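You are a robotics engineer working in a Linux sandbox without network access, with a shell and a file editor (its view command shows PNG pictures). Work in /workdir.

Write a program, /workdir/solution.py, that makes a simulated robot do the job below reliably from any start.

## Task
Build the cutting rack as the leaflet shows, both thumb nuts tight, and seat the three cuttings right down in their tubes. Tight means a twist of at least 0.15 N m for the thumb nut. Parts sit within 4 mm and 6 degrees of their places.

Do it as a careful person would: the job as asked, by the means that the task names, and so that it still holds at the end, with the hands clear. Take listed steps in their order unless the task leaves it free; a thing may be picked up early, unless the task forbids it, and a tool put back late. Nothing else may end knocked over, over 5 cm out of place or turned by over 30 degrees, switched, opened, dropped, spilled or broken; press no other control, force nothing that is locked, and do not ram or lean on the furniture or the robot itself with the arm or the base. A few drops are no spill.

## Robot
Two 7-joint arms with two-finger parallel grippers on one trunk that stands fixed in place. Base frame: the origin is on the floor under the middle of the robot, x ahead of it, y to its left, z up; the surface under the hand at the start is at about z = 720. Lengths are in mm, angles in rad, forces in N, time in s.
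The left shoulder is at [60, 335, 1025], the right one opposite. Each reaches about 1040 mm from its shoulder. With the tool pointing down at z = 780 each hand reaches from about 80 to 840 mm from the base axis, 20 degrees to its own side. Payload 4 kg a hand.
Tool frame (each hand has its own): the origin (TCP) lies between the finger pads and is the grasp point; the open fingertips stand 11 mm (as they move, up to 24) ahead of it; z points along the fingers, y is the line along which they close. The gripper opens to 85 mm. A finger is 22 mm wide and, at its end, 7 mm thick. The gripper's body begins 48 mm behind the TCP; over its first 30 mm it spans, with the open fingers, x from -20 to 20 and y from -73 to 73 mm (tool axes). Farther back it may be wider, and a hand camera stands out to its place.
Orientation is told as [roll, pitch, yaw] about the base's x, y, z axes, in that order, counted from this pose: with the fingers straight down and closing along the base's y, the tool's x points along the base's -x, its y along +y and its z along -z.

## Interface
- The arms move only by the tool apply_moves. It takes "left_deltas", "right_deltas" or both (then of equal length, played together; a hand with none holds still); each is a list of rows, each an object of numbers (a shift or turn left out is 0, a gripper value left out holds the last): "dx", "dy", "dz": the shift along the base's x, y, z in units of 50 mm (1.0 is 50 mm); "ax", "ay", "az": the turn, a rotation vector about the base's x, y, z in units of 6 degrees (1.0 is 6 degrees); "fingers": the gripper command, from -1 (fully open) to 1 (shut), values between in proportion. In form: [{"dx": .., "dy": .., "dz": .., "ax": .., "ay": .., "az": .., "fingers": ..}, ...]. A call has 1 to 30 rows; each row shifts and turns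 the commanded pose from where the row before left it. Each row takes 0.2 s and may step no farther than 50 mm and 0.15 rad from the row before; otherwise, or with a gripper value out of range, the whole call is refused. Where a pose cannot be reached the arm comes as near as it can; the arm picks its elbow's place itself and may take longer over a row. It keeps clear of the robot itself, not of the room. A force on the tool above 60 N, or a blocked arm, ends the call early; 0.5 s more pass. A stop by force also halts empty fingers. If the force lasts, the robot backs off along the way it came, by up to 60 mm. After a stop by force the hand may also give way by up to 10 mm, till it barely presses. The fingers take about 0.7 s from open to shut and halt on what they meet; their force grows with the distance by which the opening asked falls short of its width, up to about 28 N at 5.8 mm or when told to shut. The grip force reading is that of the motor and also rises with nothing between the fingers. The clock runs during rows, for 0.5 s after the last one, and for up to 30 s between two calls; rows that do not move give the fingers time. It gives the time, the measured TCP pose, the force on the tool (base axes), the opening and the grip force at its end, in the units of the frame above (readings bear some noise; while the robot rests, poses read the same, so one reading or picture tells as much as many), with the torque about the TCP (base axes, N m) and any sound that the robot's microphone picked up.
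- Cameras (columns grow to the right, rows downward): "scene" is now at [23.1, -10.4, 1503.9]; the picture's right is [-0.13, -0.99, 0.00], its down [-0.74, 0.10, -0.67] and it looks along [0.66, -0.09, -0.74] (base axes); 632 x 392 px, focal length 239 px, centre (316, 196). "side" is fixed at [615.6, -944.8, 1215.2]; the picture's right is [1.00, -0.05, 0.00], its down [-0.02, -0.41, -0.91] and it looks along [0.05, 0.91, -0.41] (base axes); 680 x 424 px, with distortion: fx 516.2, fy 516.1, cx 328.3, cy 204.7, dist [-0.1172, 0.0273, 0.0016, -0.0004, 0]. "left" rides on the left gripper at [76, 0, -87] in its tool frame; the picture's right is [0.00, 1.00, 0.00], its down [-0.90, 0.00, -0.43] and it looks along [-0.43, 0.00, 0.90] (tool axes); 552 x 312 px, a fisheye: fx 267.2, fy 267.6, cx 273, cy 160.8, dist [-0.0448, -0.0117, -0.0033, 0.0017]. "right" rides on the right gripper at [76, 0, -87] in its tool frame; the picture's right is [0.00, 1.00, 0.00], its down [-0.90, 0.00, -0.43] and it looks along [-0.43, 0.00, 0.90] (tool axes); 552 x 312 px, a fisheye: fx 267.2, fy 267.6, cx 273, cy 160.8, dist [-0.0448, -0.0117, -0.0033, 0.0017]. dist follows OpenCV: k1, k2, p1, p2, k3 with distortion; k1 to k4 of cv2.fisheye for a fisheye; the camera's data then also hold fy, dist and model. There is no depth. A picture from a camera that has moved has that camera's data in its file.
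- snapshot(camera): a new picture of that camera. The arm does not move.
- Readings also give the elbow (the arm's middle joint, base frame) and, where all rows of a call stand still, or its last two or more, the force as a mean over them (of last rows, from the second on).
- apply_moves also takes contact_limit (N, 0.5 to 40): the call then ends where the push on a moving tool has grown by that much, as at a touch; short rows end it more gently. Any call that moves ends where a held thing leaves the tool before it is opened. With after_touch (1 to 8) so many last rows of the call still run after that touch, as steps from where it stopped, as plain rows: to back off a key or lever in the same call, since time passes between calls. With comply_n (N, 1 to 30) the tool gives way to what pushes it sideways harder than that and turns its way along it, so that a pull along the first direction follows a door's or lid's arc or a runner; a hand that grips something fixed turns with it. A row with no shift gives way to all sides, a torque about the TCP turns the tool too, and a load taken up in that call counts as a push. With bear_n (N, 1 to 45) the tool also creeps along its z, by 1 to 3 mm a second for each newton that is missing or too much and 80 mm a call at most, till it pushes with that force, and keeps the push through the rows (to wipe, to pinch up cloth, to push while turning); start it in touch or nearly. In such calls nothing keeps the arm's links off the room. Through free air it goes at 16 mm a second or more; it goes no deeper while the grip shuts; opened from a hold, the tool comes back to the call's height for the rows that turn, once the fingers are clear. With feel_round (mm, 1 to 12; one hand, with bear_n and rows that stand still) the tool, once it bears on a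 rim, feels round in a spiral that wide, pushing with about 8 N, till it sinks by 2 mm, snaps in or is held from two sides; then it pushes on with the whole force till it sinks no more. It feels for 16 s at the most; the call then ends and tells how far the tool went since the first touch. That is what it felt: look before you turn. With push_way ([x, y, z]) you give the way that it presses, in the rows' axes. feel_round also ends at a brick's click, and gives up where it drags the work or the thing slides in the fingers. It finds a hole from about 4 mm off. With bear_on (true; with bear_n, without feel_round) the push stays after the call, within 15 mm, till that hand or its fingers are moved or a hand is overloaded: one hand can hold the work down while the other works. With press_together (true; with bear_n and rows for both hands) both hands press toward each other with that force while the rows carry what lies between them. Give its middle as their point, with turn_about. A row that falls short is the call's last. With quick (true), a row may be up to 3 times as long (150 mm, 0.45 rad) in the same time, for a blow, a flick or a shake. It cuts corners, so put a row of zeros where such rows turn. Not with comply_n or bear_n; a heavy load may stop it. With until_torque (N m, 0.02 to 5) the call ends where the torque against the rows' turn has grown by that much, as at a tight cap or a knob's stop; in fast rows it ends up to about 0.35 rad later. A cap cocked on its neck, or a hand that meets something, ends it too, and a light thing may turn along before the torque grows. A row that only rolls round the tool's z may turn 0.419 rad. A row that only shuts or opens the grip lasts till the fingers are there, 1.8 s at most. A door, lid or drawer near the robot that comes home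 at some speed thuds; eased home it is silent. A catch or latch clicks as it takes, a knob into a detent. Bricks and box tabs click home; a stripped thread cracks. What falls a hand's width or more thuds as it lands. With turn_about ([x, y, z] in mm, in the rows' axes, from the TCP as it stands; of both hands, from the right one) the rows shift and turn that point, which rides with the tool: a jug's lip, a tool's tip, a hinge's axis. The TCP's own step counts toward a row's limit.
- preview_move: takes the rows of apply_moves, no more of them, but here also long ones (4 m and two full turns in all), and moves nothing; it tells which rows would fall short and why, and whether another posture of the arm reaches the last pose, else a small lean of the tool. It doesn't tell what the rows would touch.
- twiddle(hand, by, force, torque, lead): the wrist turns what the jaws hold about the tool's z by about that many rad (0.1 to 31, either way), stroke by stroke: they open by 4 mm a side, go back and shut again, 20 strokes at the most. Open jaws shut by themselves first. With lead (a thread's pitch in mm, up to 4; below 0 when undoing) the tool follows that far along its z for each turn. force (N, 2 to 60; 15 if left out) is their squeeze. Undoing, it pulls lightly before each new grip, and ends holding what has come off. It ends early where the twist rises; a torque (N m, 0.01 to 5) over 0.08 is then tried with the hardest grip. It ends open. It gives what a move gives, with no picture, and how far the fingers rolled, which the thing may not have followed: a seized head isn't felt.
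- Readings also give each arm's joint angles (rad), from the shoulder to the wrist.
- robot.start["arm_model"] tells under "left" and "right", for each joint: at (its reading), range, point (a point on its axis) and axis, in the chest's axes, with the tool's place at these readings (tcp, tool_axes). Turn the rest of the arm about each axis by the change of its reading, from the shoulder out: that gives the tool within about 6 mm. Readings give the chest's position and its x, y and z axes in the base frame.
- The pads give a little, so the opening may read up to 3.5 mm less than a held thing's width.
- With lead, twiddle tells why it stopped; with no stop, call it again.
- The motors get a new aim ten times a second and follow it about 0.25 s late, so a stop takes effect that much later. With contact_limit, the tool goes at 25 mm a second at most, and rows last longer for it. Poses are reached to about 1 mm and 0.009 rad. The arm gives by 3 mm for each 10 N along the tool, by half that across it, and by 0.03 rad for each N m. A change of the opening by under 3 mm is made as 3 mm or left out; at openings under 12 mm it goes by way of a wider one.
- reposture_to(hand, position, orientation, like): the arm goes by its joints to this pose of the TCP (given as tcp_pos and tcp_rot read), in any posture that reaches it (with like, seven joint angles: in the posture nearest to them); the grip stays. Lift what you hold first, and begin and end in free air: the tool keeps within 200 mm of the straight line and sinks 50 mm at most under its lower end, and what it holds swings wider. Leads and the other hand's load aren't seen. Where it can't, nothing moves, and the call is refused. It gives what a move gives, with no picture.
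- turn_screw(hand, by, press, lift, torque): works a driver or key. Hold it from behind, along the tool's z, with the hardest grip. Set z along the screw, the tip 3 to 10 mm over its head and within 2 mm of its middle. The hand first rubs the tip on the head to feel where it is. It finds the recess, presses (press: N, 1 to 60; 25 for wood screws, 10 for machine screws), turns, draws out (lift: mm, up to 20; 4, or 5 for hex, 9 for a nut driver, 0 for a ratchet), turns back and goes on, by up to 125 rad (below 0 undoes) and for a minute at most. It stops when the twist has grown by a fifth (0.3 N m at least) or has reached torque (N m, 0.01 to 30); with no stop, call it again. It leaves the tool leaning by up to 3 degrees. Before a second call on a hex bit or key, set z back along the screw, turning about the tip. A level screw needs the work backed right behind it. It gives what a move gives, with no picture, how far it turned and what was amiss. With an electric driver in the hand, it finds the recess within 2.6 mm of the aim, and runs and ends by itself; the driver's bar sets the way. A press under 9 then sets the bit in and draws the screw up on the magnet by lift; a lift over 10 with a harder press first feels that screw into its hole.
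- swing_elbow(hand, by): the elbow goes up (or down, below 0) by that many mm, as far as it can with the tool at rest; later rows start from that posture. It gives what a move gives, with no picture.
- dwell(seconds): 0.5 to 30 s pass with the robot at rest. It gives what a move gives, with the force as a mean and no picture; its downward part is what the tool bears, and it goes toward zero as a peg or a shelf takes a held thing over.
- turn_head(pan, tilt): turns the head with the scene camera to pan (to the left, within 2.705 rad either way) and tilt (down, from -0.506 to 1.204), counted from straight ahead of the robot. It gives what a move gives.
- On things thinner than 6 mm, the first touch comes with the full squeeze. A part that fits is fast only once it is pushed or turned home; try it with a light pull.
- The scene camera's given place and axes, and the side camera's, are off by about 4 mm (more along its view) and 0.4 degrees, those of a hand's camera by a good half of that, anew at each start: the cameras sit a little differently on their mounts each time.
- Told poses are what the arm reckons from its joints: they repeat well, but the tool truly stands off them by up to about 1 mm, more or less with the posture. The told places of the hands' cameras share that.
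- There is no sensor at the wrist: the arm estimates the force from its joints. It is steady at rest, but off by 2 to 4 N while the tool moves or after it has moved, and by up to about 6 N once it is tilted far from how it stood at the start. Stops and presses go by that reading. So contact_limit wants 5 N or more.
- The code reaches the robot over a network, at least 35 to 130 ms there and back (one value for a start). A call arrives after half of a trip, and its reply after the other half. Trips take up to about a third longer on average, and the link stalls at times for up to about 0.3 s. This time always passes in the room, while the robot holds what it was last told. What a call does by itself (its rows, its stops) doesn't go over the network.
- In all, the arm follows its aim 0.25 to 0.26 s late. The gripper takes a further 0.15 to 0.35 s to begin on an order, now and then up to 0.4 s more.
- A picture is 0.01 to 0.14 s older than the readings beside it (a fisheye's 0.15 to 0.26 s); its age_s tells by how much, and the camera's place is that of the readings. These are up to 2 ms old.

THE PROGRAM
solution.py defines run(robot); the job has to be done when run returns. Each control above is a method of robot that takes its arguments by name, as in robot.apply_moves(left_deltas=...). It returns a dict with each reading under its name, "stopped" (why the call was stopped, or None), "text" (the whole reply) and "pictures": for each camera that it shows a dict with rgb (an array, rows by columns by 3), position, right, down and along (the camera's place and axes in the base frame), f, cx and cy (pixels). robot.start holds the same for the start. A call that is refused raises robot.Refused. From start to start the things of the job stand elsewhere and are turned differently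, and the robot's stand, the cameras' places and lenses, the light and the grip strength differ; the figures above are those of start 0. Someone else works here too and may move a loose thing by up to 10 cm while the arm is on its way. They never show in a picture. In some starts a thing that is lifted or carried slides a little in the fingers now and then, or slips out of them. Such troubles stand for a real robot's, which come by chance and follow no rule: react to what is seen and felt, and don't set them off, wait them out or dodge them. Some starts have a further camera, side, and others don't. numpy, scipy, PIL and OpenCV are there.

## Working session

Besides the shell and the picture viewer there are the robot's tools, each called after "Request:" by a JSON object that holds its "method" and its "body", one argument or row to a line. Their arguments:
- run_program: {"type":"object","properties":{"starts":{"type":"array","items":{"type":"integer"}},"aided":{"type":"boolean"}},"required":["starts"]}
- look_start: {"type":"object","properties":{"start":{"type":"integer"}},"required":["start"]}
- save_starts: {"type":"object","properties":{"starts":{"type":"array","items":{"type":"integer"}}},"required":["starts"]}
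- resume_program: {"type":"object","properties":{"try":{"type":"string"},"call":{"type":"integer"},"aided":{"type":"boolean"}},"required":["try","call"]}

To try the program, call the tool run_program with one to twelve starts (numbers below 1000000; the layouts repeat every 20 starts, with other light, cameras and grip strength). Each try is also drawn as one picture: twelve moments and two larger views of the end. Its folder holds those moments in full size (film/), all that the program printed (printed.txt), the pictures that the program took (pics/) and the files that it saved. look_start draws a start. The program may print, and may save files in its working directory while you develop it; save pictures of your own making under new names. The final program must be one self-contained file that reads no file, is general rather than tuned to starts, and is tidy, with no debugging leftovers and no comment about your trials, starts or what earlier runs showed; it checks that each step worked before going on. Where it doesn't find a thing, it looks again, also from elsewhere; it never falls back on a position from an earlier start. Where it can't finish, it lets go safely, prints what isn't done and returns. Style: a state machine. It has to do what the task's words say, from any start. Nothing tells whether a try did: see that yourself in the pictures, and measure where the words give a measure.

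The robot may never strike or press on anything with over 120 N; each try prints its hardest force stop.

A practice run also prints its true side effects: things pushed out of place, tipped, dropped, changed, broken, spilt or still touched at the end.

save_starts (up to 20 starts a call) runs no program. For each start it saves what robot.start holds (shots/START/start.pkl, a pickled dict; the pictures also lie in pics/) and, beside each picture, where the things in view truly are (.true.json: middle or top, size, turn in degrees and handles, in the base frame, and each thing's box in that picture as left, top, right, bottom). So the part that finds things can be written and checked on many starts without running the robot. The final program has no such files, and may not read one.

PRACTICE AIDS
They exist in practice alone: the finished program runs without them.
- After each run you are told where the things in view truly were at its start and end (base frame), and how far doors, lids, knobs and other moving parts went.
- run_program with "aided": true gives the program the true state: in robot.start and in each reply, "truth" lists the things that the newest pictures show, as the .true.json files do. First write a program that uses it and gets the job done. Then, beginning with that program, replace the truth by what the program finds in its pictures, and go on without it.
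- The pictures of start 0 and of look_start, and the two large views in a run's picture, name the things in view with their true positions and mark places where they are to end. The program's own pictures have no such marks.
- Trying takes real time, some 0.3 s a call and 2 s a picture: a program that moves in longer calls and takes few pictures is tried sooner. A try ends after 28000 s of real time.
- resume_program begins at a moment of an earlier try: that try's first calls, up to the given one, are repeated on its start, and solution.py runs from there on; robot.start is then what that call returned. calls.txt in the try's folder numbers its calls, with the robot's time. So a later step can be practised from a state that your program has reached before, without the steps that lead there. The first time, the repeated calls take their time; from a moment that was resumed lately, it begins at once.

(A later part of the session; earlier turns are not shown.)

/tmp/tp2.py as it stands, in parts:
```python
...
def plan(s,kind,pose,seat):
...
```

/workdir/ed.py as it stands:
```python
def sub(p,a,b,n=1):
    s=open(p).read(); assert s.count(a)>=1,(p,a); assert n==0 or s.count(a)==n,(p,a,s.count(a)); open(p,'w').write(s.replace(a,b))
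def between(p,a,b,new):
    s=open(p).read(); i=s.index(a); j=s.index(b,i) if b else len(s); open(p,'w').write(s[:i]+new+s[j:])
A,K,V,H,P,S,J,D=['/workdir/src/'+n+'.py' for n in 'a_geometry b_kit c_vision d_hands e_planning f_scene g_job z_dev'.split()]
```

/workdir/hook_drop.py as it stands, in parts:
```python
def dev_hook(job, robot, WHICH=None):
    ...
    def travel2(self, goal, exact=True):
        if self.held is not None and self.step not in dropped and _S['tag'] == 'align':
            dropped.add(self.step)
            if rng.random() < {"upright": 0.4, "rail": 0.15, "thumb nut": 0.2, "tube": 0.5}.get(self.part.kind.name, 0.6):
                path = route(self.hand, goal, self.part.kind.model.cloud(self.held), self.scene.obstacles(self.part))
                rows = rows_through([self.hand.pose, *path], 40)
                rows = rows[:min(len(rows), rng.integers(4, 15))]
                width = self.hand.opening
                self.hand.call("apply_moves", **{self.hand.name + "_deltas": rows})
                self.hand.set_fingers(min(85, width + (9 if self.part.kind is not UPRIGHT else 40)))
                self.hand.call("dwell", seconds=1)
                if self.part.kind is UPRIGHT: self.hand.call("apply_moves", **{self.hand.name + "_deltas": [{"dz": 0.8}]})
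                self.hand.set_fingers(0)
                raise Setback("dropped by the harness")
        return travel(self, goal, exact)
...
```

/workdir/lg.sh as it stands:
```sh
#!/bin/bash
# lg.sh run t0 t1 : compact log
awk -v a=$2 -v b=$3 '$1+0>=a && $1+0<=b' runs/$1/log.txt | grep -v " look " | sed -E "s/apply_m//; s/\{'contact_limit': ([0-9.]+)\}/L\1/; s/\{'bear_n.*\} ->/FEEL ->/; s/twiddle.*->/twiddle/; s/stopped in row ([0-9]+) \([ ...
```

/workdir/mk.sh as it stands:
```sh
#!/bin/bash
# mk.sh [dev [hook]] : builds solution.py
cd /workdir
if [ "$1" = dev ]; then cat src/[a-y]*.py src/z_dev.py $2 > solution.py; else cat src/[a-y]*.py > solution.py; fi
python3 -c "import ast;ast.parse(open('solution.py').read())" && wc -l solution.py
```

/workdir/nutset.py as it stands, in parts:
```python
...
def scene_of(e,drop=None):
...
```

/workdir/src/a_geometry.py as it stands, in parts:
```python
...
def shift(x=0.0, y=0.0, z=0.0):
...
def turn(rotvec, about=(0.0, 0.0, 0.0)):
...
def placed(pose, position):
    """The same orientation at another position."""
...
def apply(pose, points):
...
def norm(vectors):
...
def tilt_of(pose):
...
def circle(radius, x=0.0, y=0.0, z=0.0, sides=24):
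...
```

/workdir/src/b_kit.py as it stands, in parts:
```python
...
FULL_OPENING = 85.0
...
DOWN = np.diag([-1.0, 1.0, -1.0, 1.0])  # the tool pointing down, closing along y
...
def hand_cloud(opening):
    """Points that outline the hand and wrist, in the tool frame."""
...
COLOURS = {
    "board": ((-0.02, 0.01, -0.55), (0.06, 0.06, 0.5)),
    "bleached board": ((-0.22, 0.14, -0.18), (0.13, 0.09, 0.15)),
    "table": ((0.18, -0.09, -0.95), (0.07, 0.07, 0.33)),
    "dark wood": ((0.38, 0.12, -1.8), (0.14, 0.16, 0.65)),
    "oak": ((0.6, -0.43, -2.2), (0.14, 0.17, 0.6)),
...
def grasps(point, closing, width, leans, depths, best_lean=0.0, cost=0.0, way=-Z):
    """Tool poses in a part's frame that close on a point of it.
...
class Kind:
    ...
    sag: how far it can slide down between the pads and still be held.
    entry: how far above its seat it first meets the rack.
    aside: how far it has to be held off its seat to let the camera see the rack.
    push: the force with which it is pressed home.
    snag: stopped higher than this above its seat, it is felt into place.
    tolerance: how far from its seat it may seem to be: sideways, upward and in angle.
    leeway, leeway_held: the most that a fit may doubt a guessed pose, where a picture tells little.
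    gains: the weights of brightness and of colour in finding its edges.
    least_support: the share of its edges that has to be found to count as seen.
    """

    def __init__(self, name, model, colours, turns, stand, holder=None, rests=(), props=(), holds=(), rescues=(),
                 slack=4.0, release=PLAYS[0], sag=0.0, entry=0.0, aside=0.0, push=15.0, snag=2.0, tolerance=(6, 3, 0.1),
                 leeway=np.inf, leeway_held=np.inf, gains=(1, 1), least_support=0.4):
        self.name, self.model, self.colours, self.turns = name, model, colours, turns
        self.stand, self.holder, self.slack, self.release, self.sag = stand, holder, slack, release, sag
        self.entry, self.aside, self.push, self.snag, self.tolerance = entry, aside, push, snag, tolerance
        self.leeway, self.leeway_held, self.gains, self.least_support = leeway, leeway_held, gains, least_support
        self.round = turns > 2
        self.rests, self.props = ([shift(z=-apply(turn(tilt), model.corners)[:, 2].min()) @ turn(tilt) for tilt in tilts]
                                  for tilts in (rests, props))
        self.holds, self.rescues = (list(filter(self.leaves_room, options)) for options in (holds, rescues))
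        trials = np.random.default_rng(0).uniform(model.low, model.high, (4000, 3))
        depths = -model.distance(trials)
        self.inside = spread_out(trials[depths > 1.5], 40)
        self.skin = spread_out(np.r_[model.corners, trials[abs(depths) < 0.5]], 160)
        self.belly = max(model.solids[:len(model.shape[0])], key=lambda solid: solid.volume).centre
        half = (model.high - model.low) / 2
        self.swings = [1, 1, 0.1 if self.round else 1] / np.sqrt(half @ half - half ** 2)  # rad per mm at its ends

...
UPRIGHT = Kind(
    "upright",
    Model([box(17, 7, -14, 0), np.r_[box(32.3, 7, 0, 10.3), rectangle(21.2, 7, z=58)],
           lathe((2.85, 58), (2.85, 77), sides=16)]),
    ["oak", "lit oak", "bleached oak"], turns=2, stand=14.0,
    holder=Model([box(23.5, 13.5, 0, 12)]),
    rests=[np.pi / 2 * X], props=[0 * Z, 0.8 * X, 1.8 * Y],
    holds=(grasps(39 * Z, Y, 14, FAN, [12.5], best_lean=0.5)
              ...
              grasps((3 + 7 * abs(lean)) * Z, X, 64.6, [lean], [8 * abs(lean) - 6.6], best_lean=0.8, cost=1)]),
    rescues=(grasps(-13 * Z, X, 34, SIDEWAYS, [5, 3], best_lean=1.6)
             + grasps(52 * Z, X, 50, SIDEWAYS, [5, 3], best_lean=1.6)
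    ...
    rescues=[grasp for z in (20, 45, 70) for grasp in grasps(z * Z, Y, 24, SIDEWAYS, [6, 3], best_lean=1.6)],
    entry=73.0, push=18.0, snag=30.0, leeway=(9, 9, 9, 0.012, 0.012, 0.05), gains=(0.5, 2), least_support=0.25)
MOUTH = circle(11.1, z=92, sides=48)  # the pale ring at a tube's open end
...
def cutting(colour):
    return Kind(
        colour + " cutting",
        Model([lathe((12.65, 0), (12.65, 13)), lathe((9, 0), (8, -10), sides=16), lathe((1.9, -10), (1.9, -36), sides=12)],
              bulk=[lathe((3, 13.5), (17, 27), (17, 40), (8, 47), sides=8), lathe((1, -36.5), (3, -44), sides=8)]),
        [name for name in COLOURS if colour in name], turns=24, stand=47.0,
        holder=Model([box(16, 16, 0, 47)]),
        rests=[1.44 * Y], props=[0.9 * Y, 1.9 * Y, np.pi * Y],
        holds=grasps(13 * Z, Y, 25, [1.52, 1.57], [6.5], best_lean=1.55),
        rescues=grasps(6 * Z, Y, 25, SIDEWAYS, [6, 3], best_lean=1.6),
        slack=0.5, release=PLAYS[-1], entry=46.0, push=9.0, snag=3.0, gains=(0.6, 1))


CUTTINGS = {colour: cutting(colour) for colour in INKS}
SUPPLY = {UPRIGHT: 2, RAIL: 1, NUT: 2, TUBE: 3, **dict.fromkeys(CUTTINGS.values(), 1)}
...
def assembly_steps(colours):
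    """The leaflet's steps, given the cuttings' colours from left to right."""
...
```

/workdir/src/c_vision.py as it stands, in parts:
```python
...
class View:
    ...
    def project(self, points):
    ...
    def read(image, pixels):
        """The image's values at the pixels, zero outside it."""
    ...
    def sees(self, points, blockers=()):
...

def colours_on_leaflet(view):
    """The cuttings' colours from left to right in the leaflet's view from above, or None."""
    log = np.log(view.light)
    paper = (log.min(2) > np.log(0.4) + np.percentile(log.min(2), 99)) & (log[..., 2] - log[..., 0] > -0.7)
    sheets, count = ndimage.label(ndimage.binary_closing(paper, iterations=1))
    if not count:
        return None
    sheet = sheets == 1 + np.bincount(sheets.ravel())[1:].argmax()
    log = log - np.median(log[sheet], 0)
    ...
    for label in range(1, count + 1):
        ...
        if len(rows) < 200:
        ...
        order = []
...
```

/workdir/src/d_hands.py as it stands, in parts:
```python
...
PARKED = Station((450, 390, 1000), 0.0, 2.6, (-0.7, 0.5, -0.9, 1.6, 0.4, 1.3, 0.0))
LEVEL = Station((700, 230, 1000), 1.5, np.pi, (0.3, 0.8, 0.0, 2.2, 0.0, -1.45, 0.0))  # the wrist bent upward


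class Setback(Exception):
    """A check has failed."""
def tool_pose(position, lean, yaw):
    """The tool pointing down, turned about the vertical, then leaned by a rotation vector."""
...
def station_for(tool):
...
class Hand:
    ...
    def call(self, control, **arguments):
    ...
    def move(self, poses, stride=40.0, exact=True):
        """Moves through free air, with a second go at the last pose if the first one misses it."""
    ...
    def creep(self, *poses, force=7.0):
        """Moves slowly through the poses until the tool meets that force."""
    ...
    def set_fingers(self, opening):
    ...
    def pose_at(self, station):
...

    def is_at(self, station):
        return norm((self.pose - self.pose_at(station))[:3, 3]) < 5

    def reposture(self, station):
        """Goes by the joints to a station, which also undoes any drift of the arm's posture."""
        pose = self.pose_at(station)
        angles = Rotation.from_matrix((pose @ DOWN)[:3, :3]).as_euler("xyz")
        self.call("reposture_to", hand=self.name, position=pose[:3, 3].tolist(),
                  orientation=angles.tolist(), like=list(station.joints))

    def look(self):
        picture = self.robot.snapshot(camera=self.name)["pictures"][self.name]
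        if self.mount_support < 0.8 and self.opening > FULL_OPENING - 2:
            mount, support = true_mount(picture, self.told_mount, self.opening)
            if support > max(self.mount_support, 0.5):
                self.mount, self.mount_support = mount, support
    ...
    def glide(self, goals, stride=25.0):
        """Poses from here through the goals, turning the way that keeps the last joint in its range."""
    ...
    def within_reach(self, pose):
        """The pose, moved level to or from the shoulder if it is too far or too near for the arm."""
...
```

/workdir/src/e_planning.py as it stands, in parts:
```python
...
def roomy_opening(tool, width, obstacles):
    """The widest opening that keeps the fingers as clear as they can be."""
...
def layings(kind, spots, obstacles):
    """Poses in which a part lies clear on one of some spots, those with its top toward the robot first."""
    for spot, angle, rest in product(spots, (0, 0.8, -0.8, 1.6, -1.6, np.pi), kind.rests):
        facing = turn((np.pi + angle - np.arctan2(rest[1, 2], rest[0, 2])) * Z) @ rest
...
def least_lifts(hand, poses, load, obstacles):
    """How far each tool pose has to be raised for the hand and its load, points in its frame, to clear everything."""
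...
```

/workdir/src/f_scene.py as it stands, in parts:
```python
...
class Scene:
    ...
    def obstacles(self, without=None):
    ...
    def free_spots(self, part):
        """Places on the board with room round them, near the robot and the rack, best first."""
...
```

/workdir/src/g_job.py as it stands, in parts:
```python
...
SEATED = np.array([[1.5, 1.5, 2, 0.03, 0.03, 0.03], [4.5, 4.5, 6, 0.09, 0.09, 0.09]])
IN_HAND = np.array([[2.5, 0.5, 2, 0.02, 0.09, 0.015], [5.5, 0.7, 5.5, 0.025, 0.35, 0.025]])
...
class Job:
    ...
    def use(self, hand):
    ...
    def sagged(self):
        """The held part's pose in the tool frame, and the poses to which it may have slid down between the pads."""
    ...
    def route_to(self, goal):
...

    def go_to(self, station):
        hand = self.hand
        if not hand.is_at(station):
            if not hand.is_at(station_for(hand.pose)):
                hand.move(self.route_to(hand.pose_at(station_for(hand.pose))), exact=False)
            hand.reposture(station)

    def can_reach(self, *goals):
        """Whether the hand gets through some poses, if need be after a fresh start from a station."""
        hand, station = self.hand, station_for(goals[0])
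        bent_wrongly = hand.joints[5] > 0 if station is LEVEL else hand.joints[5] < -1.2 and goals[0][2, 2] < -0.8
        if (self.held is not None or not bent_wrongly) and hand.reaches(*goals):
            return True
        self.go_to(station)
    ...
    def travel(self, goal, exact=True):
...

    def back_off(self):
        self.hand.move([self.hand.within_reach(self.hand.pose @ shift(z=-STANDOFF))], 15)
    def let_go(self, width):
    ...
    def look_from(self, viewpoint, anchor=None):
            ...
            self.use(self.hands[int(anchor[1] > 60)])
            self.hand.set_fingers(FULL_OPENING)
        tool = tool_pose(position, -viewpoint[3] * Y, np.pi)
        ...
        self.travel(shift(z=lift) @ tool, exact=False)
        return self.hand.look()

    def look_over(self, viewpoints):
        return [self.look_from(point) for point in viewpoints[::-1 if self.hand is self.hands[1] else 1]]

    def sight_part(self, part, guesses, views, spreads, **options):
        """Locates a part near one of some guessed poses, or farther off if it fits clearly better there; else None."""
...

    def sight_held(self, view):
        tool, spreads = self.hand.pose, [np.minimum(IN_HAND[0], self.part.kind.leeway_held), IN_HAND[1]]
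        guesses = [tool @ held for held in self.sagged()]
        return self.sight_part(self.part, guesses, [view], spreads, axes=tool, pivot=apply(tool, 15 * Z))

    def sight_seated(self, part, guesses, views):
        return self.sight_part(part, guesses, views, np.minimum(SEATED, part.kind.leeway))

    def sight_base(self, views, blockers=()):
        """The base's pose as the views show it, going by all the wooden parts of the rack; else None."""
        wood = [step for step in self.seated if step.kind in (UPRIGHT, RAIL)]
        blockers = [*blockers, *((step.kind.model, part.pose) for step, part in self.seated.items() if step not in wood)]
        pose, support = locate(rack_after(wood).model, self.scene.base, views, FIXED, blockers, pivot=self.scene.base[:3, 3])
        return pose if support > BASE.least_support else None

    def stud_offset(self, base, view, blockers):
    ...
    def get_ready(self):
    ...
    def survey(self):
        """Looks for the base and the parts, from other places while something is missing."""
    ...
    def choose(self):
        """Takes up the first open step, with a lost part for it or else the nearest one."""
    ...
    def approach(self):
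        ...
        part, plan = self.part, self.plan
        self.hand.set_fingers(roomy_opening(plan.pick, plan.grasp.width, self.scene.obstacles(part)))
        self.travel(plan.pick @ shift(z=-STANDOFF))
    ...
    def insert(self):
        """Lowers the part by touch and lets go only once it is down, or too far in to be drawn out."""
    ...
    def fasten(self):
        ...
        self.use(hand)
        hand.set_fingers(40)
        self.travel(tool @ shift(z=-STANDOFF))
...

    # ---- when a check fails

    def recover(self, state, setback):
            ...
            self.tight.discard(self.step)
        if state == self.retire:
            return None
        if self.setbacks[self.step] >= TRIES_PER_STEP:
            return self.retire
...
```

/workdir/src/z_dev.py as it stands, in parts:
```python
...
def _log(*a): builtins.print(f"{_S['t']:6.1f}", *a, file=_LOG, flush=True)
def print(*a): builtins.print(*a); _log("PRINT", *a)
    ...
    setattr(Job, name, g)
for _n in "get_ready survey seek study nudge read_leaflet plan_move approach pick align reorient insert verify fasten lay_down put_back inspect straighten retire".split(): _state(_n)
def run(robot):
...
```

```bash
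cd /workdir && python3 - <<'E'
from ed import *
# fingers only change in free air
sub(J,'''    def back_off(self):''','''    def open_to(self, opening):
        """Sets the empty fingers, having risen until nothing is between or beside them."""
        hand = self.hand
        if abs(opening - hand.opening) > 2:
            sweep = np.concatenate([hand_cloud(round(width)) for width in np.linspace(hand.opening, opening, 4)])
            lift, = least_lifts(hand, [hand.pose], sweep, self.scene.obstacles())
            if lift:
                hand.move([hand.within_reach(shift(z=lift) @ hand.pose)], exact=False)
            hand.set_fingers(opening)

    def back_off(self):''')
sub(J,'''            hand.set_fingers(0)
            self.travel(shift(z=30) @ tool)''','''            self.open_to(0)
            self.travel(shift(z=30) @ tool)''')
sub(J,'self.hand.set_fingers(FULL_OPENING)','self.open_to(FULL_OPENING)')
sub(J,'self.hand.set_fingers(roomy_opening(plan.pick','self.open_to(roomy_opening(plan.pick')
sub(J,'hand.set_fingers(40)','self.open_to(40)')
# stations
between(J,'    def go_to(self, station):','    def can_reach','''    def go_to(self, station):
        """Goes by the joints to a station, starting from the one that suits the tool's lean, or else the other."""
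        hand, near = self.hand, station_for(self.hand.pose)
        if hand.is_at(station):
            return
        for start in (near, OTHER_STATION[near]):
            if not hand.is_at(start):
                hand.move(self.route_to(hand.pose_at(start)), exact=False)
            if hand.reposture(station) or hand.reposture(OTHER_STATION[station]) and hand.reposture(station):
                return
        raise Setback("the arm finds no way back")

''')
sub(H,'''  # the wrist bent upward
''','''  # the wrist bent upward
OTHER_STATION = {PARKED: LEVEL, LEVEL: PARKED}
''')
between(H,'    def is_at(self, station):','    def look(self):','''    def is_at(self, station):
        return norm((self.pose - self.pose_at(station))[:3, 3]) < 5 and self.joints[5] * station.joints[5] > 0

    def reposture(self, station):
        """Goes by the joints to a station, which also undoes any drift of the posture; tells if there was a way."""
        pose = self.pose_at(station)
        angles = Rotation.from_matrix((pose @ DOWN)[:3, :3]).as_euler("xyz")
        try:
            self.call("reposture_to", hand=self.name, position=pose[:3, 3].tolist(),
                      orientation=angles.tolist(), like=list(station.joints))
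        except Setback:
            return False
        return True

''')
sub(J,'''            hand.look()
            hand.reposture(PARKED)
''','''            hand.look()
            if not hand.reposture(PARKED):
                self.use(hand)
                self.go_to(PARKED)
''')
# crooked holds
between(J,'    def sight_held(self, view):','    def sight_base','''    def sight_held(self, view):
        """The held part's pose; where the fingers stand wider than the part, it may sit askew between them."""
        tool, askew = self.hand.pose, 0.08 * max(0, self.hand.opening - self.plan.grasp.width)
        spreads = [np.minimum(IN_HAND[0], self.part.kind.leeway_held), IN_HAND[1] + [0, 0, 0, askew, 0, askew]]
        guesses = [tool @ held for held in self.sagged()]
        return self.sight_part(self.part, guesses, [view], spreads, axes=tool, pivot=apply(tool, 15 * Z))

    def sight_seated(self, part, guesses, views):
        """A part's pose on the rack, or None; a cutting has to show its colour, as a bare tube has much its outline."""
        pose = self.sight_part(part, guesses, views, np.minimum(SEATED, part.kind.leeway))
        if pose is not None and part.kind.collar and not shows_collar(part.kind.collar, pose, views):
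            return None
        return pose

''')
sub(V,'''def colours_on_leaflet(view):''','''def shows_collar(colour, pose, views):
    """Whether some view shows a collar's colour where a cutting's pose has it."""
    points, hue = apply(pose, COLLAR), np.array(COLOURS[colour][0][:2])
    for view in views:
        seen = view.sees(points)
        if seen.any():
            red, green, blue = np.median(np.log(view.read(view.light, view.project(points[seen]))), 0)
            if hue @ (red - green, blue - green) > 0.55 * hue @ hue:
                return True
    return False


def colours_on_leaflet(view):''')
sub(K,'''CUTTINGS = {colour''','''COLLAR = np.r_[circle(7, z=4, sides=8), circle(7, z=9, sides=8)]
CUTTINGS = {colour''')
sub(K,'''leeway=np.inf, leeway_held=np.inf, gains=(1, 1), least_support=0.4):''','''leeway=np.inf, leeway_held=np.inf, gains=(1, 1), least_support=0.4, collar=None):''')
sub(K,'''        self.round = turns > 2
''','''        self.round, self.collar = turns > 2, collar
''')
sub(K,'''to count as seen.
''','''to count as seen.
    collar: for a cutting, the colour of its collar.
''')
sub(K,'snag=3.0, gains=(0.6, 1))','snag=3.0, gains=(0.6, 1), collar=colour + " collar")')
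sub(K,'''    entry=73.0, push=18.0, snag=30.0, leeway=(9, 9, 9, 0.012, 0.012, 0.05), gains=(0.5, 2), least_support=0.25)''','''    entry=73.0, push=18.0, snag=30.0, tolerance=(6, 3.8, 0.1),
    leeway=(9, 9, 9, 0.012, 0.012, 0.05), gains=(0.5, 2), least_support=0.25)''')
# upright on its edge
sub(K,'rests=[np.pi / 2 * X], props=[0 * Z, 0.8 * X, 1.8 * Y],','rests=[np.pi / 2 * X, 1.8 * Y], props=[0 * Z, 0.8 * X],')
sub(K,'''    rescues=(grasps(-13 * Z, X, 34''','''    rescues=(grasps(25 * Z, Y, 14, np.r_[-2.6:-1.6:0.2, 1.8:2.7:0.2], [5], best_lean=1.8)
             + grasps(-13 * Z, X, 34''')
# last resort
sub(J,'''    # ---- when a check fails
''','''    def let_down(self):
        """The last resort with a part in hand: lowers it by touch onto a free spot, turned as it is."""
        over = placed(self.hand.pose, self.scene.free_spots(self.part)[0] + 150 * Z)
        self.hand.move(self.route_to(over), exact=False)
        self.hand.creep(shift(z=-150) @ self.hand.pose)
        self.let_go(self.hand.opening)
        return self.retire

    # ---- when a check fails
''')
sub(J,'''        if state == self.retire:
            return None
''','''        if state in (self.retire, self.let_down):
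            return self.let_down if state == self.retire and self.held is not None else None
''')
sub(D,'straighten retire','straighten let_down retire')
E
cat /tmp/cov.py | head -50; cat /tmp/tp2.py | head -30
```

```text
import sys; sys.path.insert(0,'/tmp')
from tp2 import *
r=R('040_start28')
steps={s.name:s for s in assembly_steps(['green','pink','yellow'])}
def setup(name):
    e=[e for e in r if e['tag']=='align' and e['step']==name][0]; s=scene_of(e); st=steps[name]
    g=[q for q in r if q['tag']=='approach' and q['step']==name][0]['fits'][0][1]
    part=min((p for p in s.parts if p.kind is st.kind),key=lambda p:norm((p.pose-g)[:3,3])); home=part.pose; part.pose=None
    return s,st,home,s.base@shift(*st.seat)@shift(z=6*(st.kind is NUT))
def poses(name,n,seed=0,sd=45):
    s,st,home,seat=setup(name); rng=np.random.default_rng(seed); kind=st.kind; out=[]
    while len(out)<n:
        c=home[:3,3]+rng.random()*(seat[:3,3]-home[:3,3])+rng.normal(size=3)*sd
        pose=turn(rng.uniform(-np.pi,np.pi)*Z)@kind.rests[0]; pose=shift(*([c[0],c[1],732]-apply(pose,kind.model.centre)*[1,1,0]))@pose
        if 585<c[0]<870 and clearances(apply(pose,kind.skin),s.obstacles()[1:]).min()>0.3: out.append(pose)
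    return s,st,seat,out
if __name__=='__main__':
    name=sys.argv[1]; s,st,seat,P_=poses(name,int(sys.argv[2])); kind=st.kind; obs=s.obstacles(); spots=s.free_spots(None); print(len(kind.holds),len(kind.rescues),np.array(spots)[:,:2].ravel())
    for pose in P_:
        t=time.time(); p=plan_transfer(hands,kind,kind.holds,pose,seat,obs); q=p or plan_laying(hands,kind,pose,spots,seat,obs)
        print(apply(pose,kind.model.centre)[:2].round(),int(np.degrees(np.arctan2(pose[1,2],pose[0,2]))),'gap',clearances(apply(pose,kind.skin),obs[1:]).min().round(),'direct' if p else 'lay',show(q),f'{time.time()-t:.0f}s',flush=True)
import sys,time; sys.path.insert(0,'/workdir')
from nutset import *
class Rb:
    start=pickle.load(open('/workdir/shots/0/start.pkl','rb'))
hands=[Hand(Rb,'right'),Hand(Rb,'left')]
def show(p): return None if p is None else f"{p.hand.name} cost {p.cost:.2f} w{p.grasp.width} pick {p.pick[:3,3].round()} f{(p.pick[:3,2]*100).round()} place {p.place[:3,3].round()} f{(p.place[:3,2]*100).round()}"
def plan(s,kind,pose,seat):
    obs=s.obstacles(); t=time.time(); spot=s.free_spots(None)
    p=plan_transfer(hands,kind,kind.holds,pose,seat,obs); print('   direct',show(p),f'{time.time()-t:.1f}s')
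    p=plan_laying(hands,kind,pose,spot,seat,obs); print('   laying',np.array(spot)[:,:2].ravel(),show(p),f'{time.time()-t:.1f}s')
    n=plan_touch(hands,kind,pose,obs); print('   nudge',n[1] is not None and (n[0].name,n[1][:3,3].round(),n[1][:3,2].round(2)),f'{time.time()-t:.1f}s')
if __name__=='__main__':
  for run,ids,k,seat in (('025_start11',(11,12,13),'upright',(0,90,0)),('025_start6',(11,12,13),'upright',(0,90,0)),('025_start5',(11,12,13),'upright',(0,90,0)),('025_start3',(21,22,23),'rail',(0,0,58))):
    vs=[W(run,i) for i in ids]; e=vs[0].e; s=scene_of(e); kind=KINDS[k]; t=time.time()
    pose=s.find_fallen(kind,vs,np.array([720,50,740.]),np.inf,[],.15)
    print(run,f'{time.time()-t:.0f}s',cmp(e,kind,pose)); plan(s,kind,pose,s.base@shift(*seat))
  e=R('025_start7')[46]; s=scene_of(e)
  for rest in NUT.rests+NUT.props:
    print('nut',np.degrees(tilt_of(rest))); plan(s,NUT,shift(680,100,732)@turn(1.0*Z)@rest,s.base@shift(0,90,74))
  e=R('025_start2')[34]; s=scene_of(e); [setattr(p,'pose',None) for p in s.parts if p.kind is TUBE]
  for T in (shift(650,-120,732)@turn(.3*Z),shift(665.5,-120,732)@turn(np.pi/2*Z),shift(800,-280,732)@turn(2*Z)):
    print('tube',T[:3,3]); plan(s,TUBE,T@turn(np.pi*Z)@TUBE.rests[0] if T[0,3]==650 else T@TUBE.rests[0],s.base@shift(0,46,-5))
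  for a in (0,1.5,3):
    print('cutting',a); plan(s,CUTTINGS['pink'],shift(610,-120,732)@turn(a*Z)@CUTTINGS['pink'].rests[0],s.base@shift(0,46,87))
```

```bash
cd /workdir && python3 - <<'E'
from ed import *
sub(P,'for spot, angle, rest in product(spots, (0, 0.8, -0.8, 1.6, -1.6, np.pi), kind.rests):','for rest, spot, angle in product(kind.rests, spots, (0, 0.8, -0.8, 1.6, -1.6, np.pi)):')
E
cat > /tmp/t130.py <<'E'
import sys; sys.path.insert(0,'/tmp')
from tp2 import *
run='044_start130'; r=R(run)
ids=[i for i,e in enumerate(r) if e['tag']=='study'][:3]
vs=[W(run,i) for i in ids]; s=scene_of(vs[0].e); k=UPRIGHT
p=[p for p in s.parts if p.kind is k and tilt_of(p.pose)>1][0]; pose=p.pose; p.pose=None
print(pose.round(2)); seat=s.base@shift(0,-90,0)
plan(s,k,pose,seat)
for c,a in (((640,-100),0),((640,-100),np.pi),((660,80),1.5),((790,100),np.pi),((790,-220),-1.2)):
    T=turn(a*Z)@k.rests[1]; T=shift(*(np.array([*c,732])-apply(T,k.model.centre)*[1,1,0]))@T
    print(c,a); plan(s,k,T,seat)
E
python3 /tmp/t130.py; cat /tmp/rr2_*.txt | wc -l
```

```text
[[ -0.15   0.02   0.99 766.9 ]
 [  0.     1.    -0.02  -0.77]
 [ -0.99  -0.    -0.15 768.47]
 [  0.     0.     0.     1.  ]]
   direct None 0.2s
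   laying [ 618.  -50.  615.   37.  615. -131.] right cost 1.03 w14 pick [786.  -1. 783.] f[ 28.  -1. -96.] place [628. -50. 779.] f[-20.   0. -98.] 1.0s
   nudge ('right', array([780.,  -6., 821.]), array([ 0.39,  0.19, -0.9 ])) 1.1s
(640, -100) 0
   direct right cost 1.60 w14 pick [ 650. -100.  769.] f[-20.  -0. -98.] place [ 706. -165.  791.] f[100.  -0.   3.] 0.2s
   laying [ 618.  -50.  615.   37.  615. -131.] left cost 2.94 w72 pick [635. -88. 779.] f[ -7. -96. -29.] place [596.  46. 751.] f[ 30.   1. -96.] 2.5s
   nudge ('left', array([627., -95., 819.]), array([ 0.2 , -0.2 , -0.96])) 2.5s
(640, -100) 3.141592653589793
   direct right cost 1.29 w14 pick [ 621. -100.  760.] f[ 96.  -0. -27.] place [ 712. -165.  802.] f[ 48.  -0. -88.] 0.2s
   laying [ 618.  -50.  615.   37.  615. -131.] left cost 2.64 w72 pick [645. -88. 779.] f[  7. -96. -29.] place [611. -70. 751.] f[ 21.  21. -96.] 0.9s
   nudge ('left', array([644., -95., 819.]), array([ 0.2 , -0.2 , -0.96])) 0.9s
(660, 80) 1.5
   direct left cost 1.89 w14 pick [661.  92. 768.] f[ -3. -39. -92.] place [ 706. -165.  794.] f[ 99.  -0. -17.] 0.2s
   laying [ 618.  -50.  615.   37.  615. -131.] right cost 2.44 w72 pick [648.  76. 779.] f[ 95. -13. -29.] place [611. -30. 751.] f[ 21. -21. -96.] 1.0s
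   nudge ('right', array([655.,  67., 819.]), array([ 0.2 ,  0.2 , -0.96])) 1.0s
(790, 100) 3.141592653589793
   direct left cost 1.39 w14 pick [772. 100. 761.] f[ 93.  -0. -36.] place [ 711. -165.  801.] f[ 56.  -0. -83.] 0.1s
   laying [ 618.  -50.  615.   37.  615. -131.] left cost 0.39 w14 pick [775. 100. 766.] f[ 64.  -0. -76.] place [603. -50. 766.] f[ 64.  -0. -76.] 0.9s
   nudge ('left', array([789., 100., 818.]), array([ 0.39,  0.  , -0.92])) 0.9s
(790, -220) -1.2
   direct None 0.0s
   laying [ 618.  -50.  615.   37.  615. -131.] right cost 1.11 w14 pick [ 785. -207.  778.] f[ 14. -36. -92.] place [628. -60. 778.] f[-27.  28. -92.] 1.2s
   nudge ('right', array([ 777., -212.,  818.]), array([ 0.39,  0.  , -0.92])) 1.2s
24
```

```bash
cd /workdir && cat > hook_x.py <<'E'


def dev_hook(job, robot):
    def go():
        job.get_ready(); job.survey()
        job.steps = assembly_steps(["green", "pink", "yellow"])[5:]
        job.choose()
        state = job.plan_move
        while state != job.align: state = state()
        hand = job.hand
        hand.move([shift(z=130) @ hand.pose])
        rep = hand.reposture
        def rep2(st):
            ok = rep(st); _log("REPOSTURE", "PARKED" if st is PARKED else "LEVEL", ok); return ok
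        hand.reposture = rep2
        for yaw, lean in ((-0.5, (-0.15, -0.26, 0)), (0.5, (0.15, -0.26, 0)), (-0.2, (-0.15, -0.26, 0)), (-1.0, (0, -0.1, 0)), (-0.6, (0.2, 0.2, 0))):
            try:
                job.go_to(LEVEL)
                hand.move([tool_pose((580, -45, 900), -1.26 * Y, np.pi)])
                hand.move(hand.glide([tool_pose((704, -74, 944), np.array(lean), yaw)]), exact=False)
            except Setback as e: _log("FAIL", e)
            try:
                hand.move(hand.glide([tool_pose((608, -5, 951), -0.6 * Y, np.pi)]), exact=False)
                job.go_to(PARKED)
            except Setback as e: _log("FAIL park", e)
        job.let_down()()
    job.run = go
E
./mk.sh dev hook_x.py
```

```text
2092 solution.py
```

Request:
{"method": "run_program", "body": {
  "starts": [135],
  "aided": true
}}

```text
start 135: the program ran to its end; ended at 252 s after 66 calls; force stops 0; side effects: cuttings tube0 broken; picture: runs/045_start135/film.png
truly, at the start (base frame, mm): rack upright middle [703.0, 235.0, 777.0], turned -90.0 degrees; rack upright middle [703.0, 160.0, 777.0], turned -90.0 degrees; tube rail middle [848.0, -75.0, 749.0], turned -90.0 degrees; rooting tube middle [698.0, -290.0, 778.0], turned -90.0 degrees; rooting tube middle [698.0, -359.0, 778.0], turned -90.0 degrees; rooting tube middle [698.0, -428.0, 778.0], turned -90.0 degrees; ivy cutting middle [612.0, -363.0, 779.0], turned -90.0 degrees; nerve plant cutting middle [613.0, -432.0, 775.0], turned -90.0 degrees; peperomia cutting middle [615.0, -296.0, 780.0], turned -90.0 degrees; thumb nut middle [608.0, 235.0, 739.0], turned -90.0 degrees; thumb nut middle [608.0, 160.0, 739.0], turned -90.0 degrees; cutting rack base middle [718.0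, -75.0, 742.0], turned -90.0 degrees; cutting rack board middle [728.0, -75.0, 749.0], turned -90.0 degrees
truly, at the end (base frame, mm): rack upright middle [703.0, 235.0, 777.0], turned -90.0 degrees; rack upright middle [703.0, 160.0, 777.0], turned -90.0 degrees; tube rail middle [848.0, -75.0, 749.0], turned -90.0 degrees; rooting tube middle [-26193.0, -7347.0, -60021.0], turned 106.0 degrees; rooting tube middle [698.0, -359.0, 778.0], turned -90.0 degrees; rooting tube middle [698.0, -428.0, 778.0], turned -90.0 degrees; ivy cutting middle [612.0, -363.0, 779.0], turned -90.0 degrees; nerve plant cutting middle [613.0, -432.0, 775.0], turned -90.0 degrees; peperomia cutting middle [615.0, -296.0, 780.0], turned -90.0 degrees; thumb nut middle [608.0, 235.0, 739.0], turned -90.0 degrees; thumb nut middle [608.0, 160.0, 739.0], turned -90.0 degrees
```

```bash
cd /workdir; W=260 ./lg.sh 045_start135 50 260 | sed -E "s/\{'position.*\} ->/->/; s/ e\[[^]]*\]//" | cut -c1-170; cat /tmp/rr2_*.txt | wc -l
```

```text
 52.0 r 14 -> [668.5 -298.2 873.2] f[47 13 -87] y-2.88 j[-0.4 0.7 -0.6 1.7 0.6 0.3 -0.3] w52.3 F [-1.0, 1.1, -0.7] 
 52.0 fit tube 0.93 [697.2 -290.3 732.2] moved [0.3 -0.4 -0.7] [0. 0. 0.1] tilt 0.3 TRUE [698.0, -290.0, 778.0] err [-0.9 -0.5 0.2] yaw -90.0 tilt 0
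 52.0 fit tube 0.93 [697.3 -290.3 732.2] moved [0.3 -0.4 -0.7] [0. 0. 0.] tilt 0.3 TRUE [698.0, -290.0, 778.0] err [-0.9 -0.5 0.2] yaw -90.0 tilt 0
 52.0 PICK left tube
 53.2 r 2 -> [673.4 -297.2 864. ] f[47 12 -87] y-2.89 j[-0.3 0.7 -0.5 1.7 0.7 0.3 -0.3] w52.3 F [-1.6, 0.2, 0.7] 
 56.5 r 13 L7.0 -> [689.5 -293.1 833.1] f[46 13 -88] y-2.88 j[-0.3 0.8 -0.5 1.7 0.7 0.3 -0.3] w52.3 F [-0.3, 0.4, -0.5] 
 57.9 r 1 -> [689.5 -293. 833. ] f[46 13 -88] y-2.88 j[-0.3 0.8 -0.5 1.7 0.7 0.3 -0.3] w23.0 F [-0.2, 0.4, -0.3] 
 59.5 r 5 -> [688.8 -292.6 963.1] f[46 13 -88] y-2.88 j[-0.4 0.6 -0.7 1.5 0.5 0.6 -0.2] w23.0 F [-2.8, 0.3, -3.0] 
 62.9 r 14 -> [449.9 -390.6 1000.8] f[0 0 -100] y-2.60 j[-0.9 0.4 -1. 1.7 0.3 1.2 0.3] w23.0 F [-0.4, 0.4, -2.1] 
 71.0 r repostu 0 -> [700.4 -230.4 1000.1] f[100 0 -7] y3.14 j[0.4 0.8 0.2 2.2 -0.3 -1.3 -0.1] w23.0 F [-1.9, 0.6, -1.8] 
 71.0 REPOSTURE LEVEL True
 73.2 r 8 -> [579.3 -44.3 899.1] f[95 0 -31] y3.14 j[0.9 0.8 -0. 2.1 -0.9 -1.2 0.1] w23.0 F [-2.7, -1.5, -2.5] 
 80.8 r 28 -> [704.2 -73.7 943.3] f[25 -14 -96] y-0.50 j[0.6 0.9 0.3 0.8 -0. 1.3 2.2] w23.0 F [-1.5, -0.2, -1.4] 
 86.2 r 24 -> [607.5 -4.6 952.7] f[56 0 -83] y-3.14 j[1.3 0.8 1.1 1.6 -0.6 0.6 -0.2] w23.0 F [0.1, 0.5, -2.0] 
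 90.8 r 20 -> [449.5 -390.6 1000.5] f[0 1 -100] y-2.60 j[0.6 0.3 1. 1.7 -0.3 1.2 1. ] w23.0 F [-0.3, 3.1, -0.7] 
 96.6 r repostu 0 -> [450. -390.1 1000. ] f[0 1 -100] y-2.59 j[-0.9 0.4 -1. 1.7 0.4 1.2 0.3] w23.0 F [-2.0, -0.2, -0.7] 
 96.6 REPOSTURE PARKED True
 104.7 r repostu 0 -> [699.9 -230.1 999.3] f[100 0 -7] y-3.14 j[0.4 0.8 0.2 2.2 -0.3 -1.3 -0.1] w23.0 F [-2.0, -0.2, -1.5] 
 104.7 REPOSTURE LEVEL True
 107.0 r 8 -> [580. -45.2 899.9] f[95 0 -30] y3.14 j[0.9 0.8 -0. 2.1 -0.9 -1.2 0.1] w23.0 F [-2.4, -0.8, -1.0] 
 113.6 r 30 -> [690.6 -70.8 938.6] f[37 13 -92] y0.06 j[0.6 0.7 0.3 1.3 -0.2 0.8 3. ] w23.0 F [0.7, 0.4, -0.6] 
 115.3 r 5 -> [706. -75.7 943. ] f[25 15 -96] y0.50 j[0.1 0.9 -0.5 1. 0.4 1.1 3.1] w23.0 F [-0.6, 1.6, -0.1] 
 122.0 r 30 -> [606.9 -4.9 952.5] f[56 0 -83] y3.14 j[1.2 0.7 0.7 1.6 -0.2 0.5 -0.5] w23.0 F [-1.0, 1.4, -2.3] 
 122.8 r 1 -> [607. -5. 952.2] f[56 0 -83] y3.14 j[1.2 0.7 0.7 1.6 -0.2 0.5 -0.5] w23.0 F [-1.3, 1.1, -2.2] 
 127.4 r 20 -> [450.3 -389.5 999.9] f[0 0 -100] y-2.60 j[0.3 0.3 0.6 1.7 -0.2 1.2 0.9] w23.0 F [0.6, 0.4, 0.5] 
 132.2 r repostu 0 -> [450.4 -389.8 999.6] f[0 1 -100] y-2.60 j[-0.8 0.4 -1. 1.7 0.4 1.2 0.3] w23.0 F [-2.3, -0.7, -0.7] 
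 132.2 REPOSTURE PARKED True
 140.3 r repostu 0 -> [700.3 -230.1 1000. ] f[100 0 -7] y3.14 j[0.4 0.8 0.2 2.2 -0.3 -1.3 -0.1] w23.0 F [-0.7, 0.5, -2.0] 
 140.3 REPOSTURE LEVEL True
 142.7 r 8 -> [579.2 -45.1 899.3] f[95 0 -31] y3.14 j[0.9 0.8 -0. 2.1 -0.9 -1.2 0.1] w23.0 F [-0.8, -0.2, -1.5] 
 150.9 r 30 -> [705.3 -73.4 944.3] f[25 -15 -96] y-0.20 j[0.5 0.9 0.1 0.8 0.2 1.3 2.4] w23.0 F [-0.5, -0.3, -0.2] 
 156.7 r 26 -> [607.5 -4.3 951.9] f[56 0 -83] y-3.14 j[1.3 0.7 0.9 1.6 -0.4 0.6 -0.3] w23.0 F [-2.2, 1.0, -0.1] 
 161.3 r 20 -> [448.7 -390.4 999.6] f[0 0 -100] y-2.61 j[0.5 0.3 0.8 1.7 -0.2 1.2 0.9] w23.0 F [1.1, 1.0, -1.0] 
 166.7 r repostu 0 -> [449.7 -390.6 1000.2] f[0 0 -100] y-2.60 j[-0.9 0.4 -1. 1.7 0.4 1.2 0.3] w23.0 F [0.0, 1.2, -1.5] 
 166.7 REPOSTURE PARKED True
 174.7 r repostu 0 -> [700.1 -229.4 999.8] f[100 0 -7] y3.14 j[0.4 0.8 0.2 2.2 -0.3 -1.3 -0.1] w23.0 F [-0.5, 0.3, -3.8] 
 174.7 REPOSTURE LEVEL True
 176.9 r 8 -> [579.7 -45.8 899.9] f[95 0 -31] y3.14 j[0.9 0.8 -0. 2.1 -1. -1.2 0.1] w23.0 F [-2.4, 0.1, -1.5] 
 184.2 r 26 -> [704.6 -74.5 942.8] f[10 0 -100] y-1.00 j[0.5 1. 0.3 0.6 -0.2 1.5 1.8] w23.0 F [-0.9, -0.3, -0.2] 
 189.0 r 21 -> [607.5 -4.7 950.6] f[56 0 -83] y-3.14 j[1.3 0.7 1. 1.6 -0.5 0.6 -0.3] w23.0 F [-1.1, -0.4, 0.1] 
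 193.7 r 20 -> [449.4 -389.7 999.7] f[0 0 -100] y-2.60 j[0.5 0.3 0.9 1.7 -0.3 1.2 1. ] w23.0 F [0.4, 1.1, -1.3] 
 199.3 r repostu 0 -> [450. -390.1 1000.1] f[0 0 -100] y-2.60 j[-0.8 0.4 -1. 1.7 0.4 1.2 0.3] w23.0 F [-0.1, -0.4, -1.1] 
 199.3 REPOSTURE PARKED True
 207.5 r repostu 0 -> [700. -229.8 1000. ] f[100 0 -7] y-3.14 j[0.4 0.8 0.2 2.2 -0.3 -1.3 -0.1] w23.0 F [-1.6, -0.6, -2.3] 
 207.5 REPOSTURE LEVEL True
 209.7 r 8 -> [580.2 -45. 900.1] f[95 0 -31] y3.14 j[0.9 0.8 -0. 2.1 -0.9 -1.2 0.1] w23.0 F [-1.1, 1.1, -0.4] 
 216.9 r 30 -> [697.1 -73.4 940.9] f[-12 19 -97] y-0.73 j[0.3 1.2 0.8 0. -1. 1.9 2.1] w23.0 F [-1.9, 1.1, -0.2] right hand out of reach, approached as far as the arm can:
 217.7 r 1 -> [697. -73.3 940.7] f[-12 19 -97] y-0.73 j[0.3 1.2 0.8 0. -1. 1.9 2.1] w23.0 F [-1.9, 0.9, -0.4] 
 217.7 MISS [-7. 0.7 -3.3] [-1.4 -3. -7.5]
 223.5 r 25 -> [607.5 -3.9 950.3] f[57 0 -82] y-3.14 j[1.4 1.1 1.6 1.6 -1.2 1. 0.2] w23.0 F [-0.6, -0.4, -2.1] 
 228.1 r 20 -> [449.4 -389.9 999.4] f[-1 0 -100] y-2.60 j[0.8 0.6 1.5 1.7 -0.6 1.4 1.3] w23.0 F [0.1, 1.1, -0.1] 
 235.1 r repostu 0 -> [449.9 -390.1 999.9] f[0 0 -100] y-2.60 j[-0.9 0.4 -1. 1.7 0.4 1.2 0.3] w23.0 F [0.8, 0.3, -1.6] 
 235.1 REPOSTURE PARKED True
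 235.1 LET_DOWN left tube
 239.6 r 19 -> [617.5 -49.4 881.5] f[0 0 -100] y-2.60 j[0.2 1. -0.7 1. 0.6 1.3 -0.2] w23.0 F [-0.8, 1.4, -1.1] 
 244.5 r 30 L7.0 -> [618.4 -49.2 830.3] f[0 0 -100] y-2.60 j[0.2 1. -0.7 1. 0.6 1.2 -0.3] w23.0 F [0.0, 0.0, -1.5] STOP21: the force on the tool changed by as much as was
 245.7 r 1 -> [618.3 -49.2 830.2] f[0 0 -100] y-2.60 j[0.2 1. -0.7 1. 0.6 1.2 -0.3] w51.1 F [0.2, 0.2, -1.9] 
 247.1 r 4 -> [617.8 -49.1 875.4] f[0 0 -100] y-2.60 j[0.2 1. -0.7 1. 0.6 1.3 -0.2] w51.1 F [0.6, 0.0, -1.3] 
 247.1 RETIRE left tube
 251.6 r 19 -> [449.7 -389.7 999.6] f[0 0 -100] y-2.60 j[-0.8 0.4 -1. 1.7 0.4 1.2 0.3] w51.1 F [1.0, 0.2, -0.6] heard: crash
 252.4 r repostu 0 -> [449.8 -389.6 999.5] f[0 0 -100] y-2.60 j[-0.8 0.4 -1. 1.7 0.4 1.2 0.3] w51.1 F [1.1, 0.4, -0.5] 
 252.4 REPOSTURE PARKED True
 252.4 real 677 cpu 17
116
```

```bash
cd /workdir; wc -l src/*; cat /tmp/rr2_0.txt /tmp/rr2_1.txt | wc -l; pgrep -af rr2
```

```text
   232 src/a_geometry.py
   278 src/b_kit.py
   352 src/c_vision.py
   217 src/d_hands.py
   156 src/e_planning.py
   138 src/f_scene.py
   576 src/g_job.py
   116 src/z_dev.py
  2065 total
120
```

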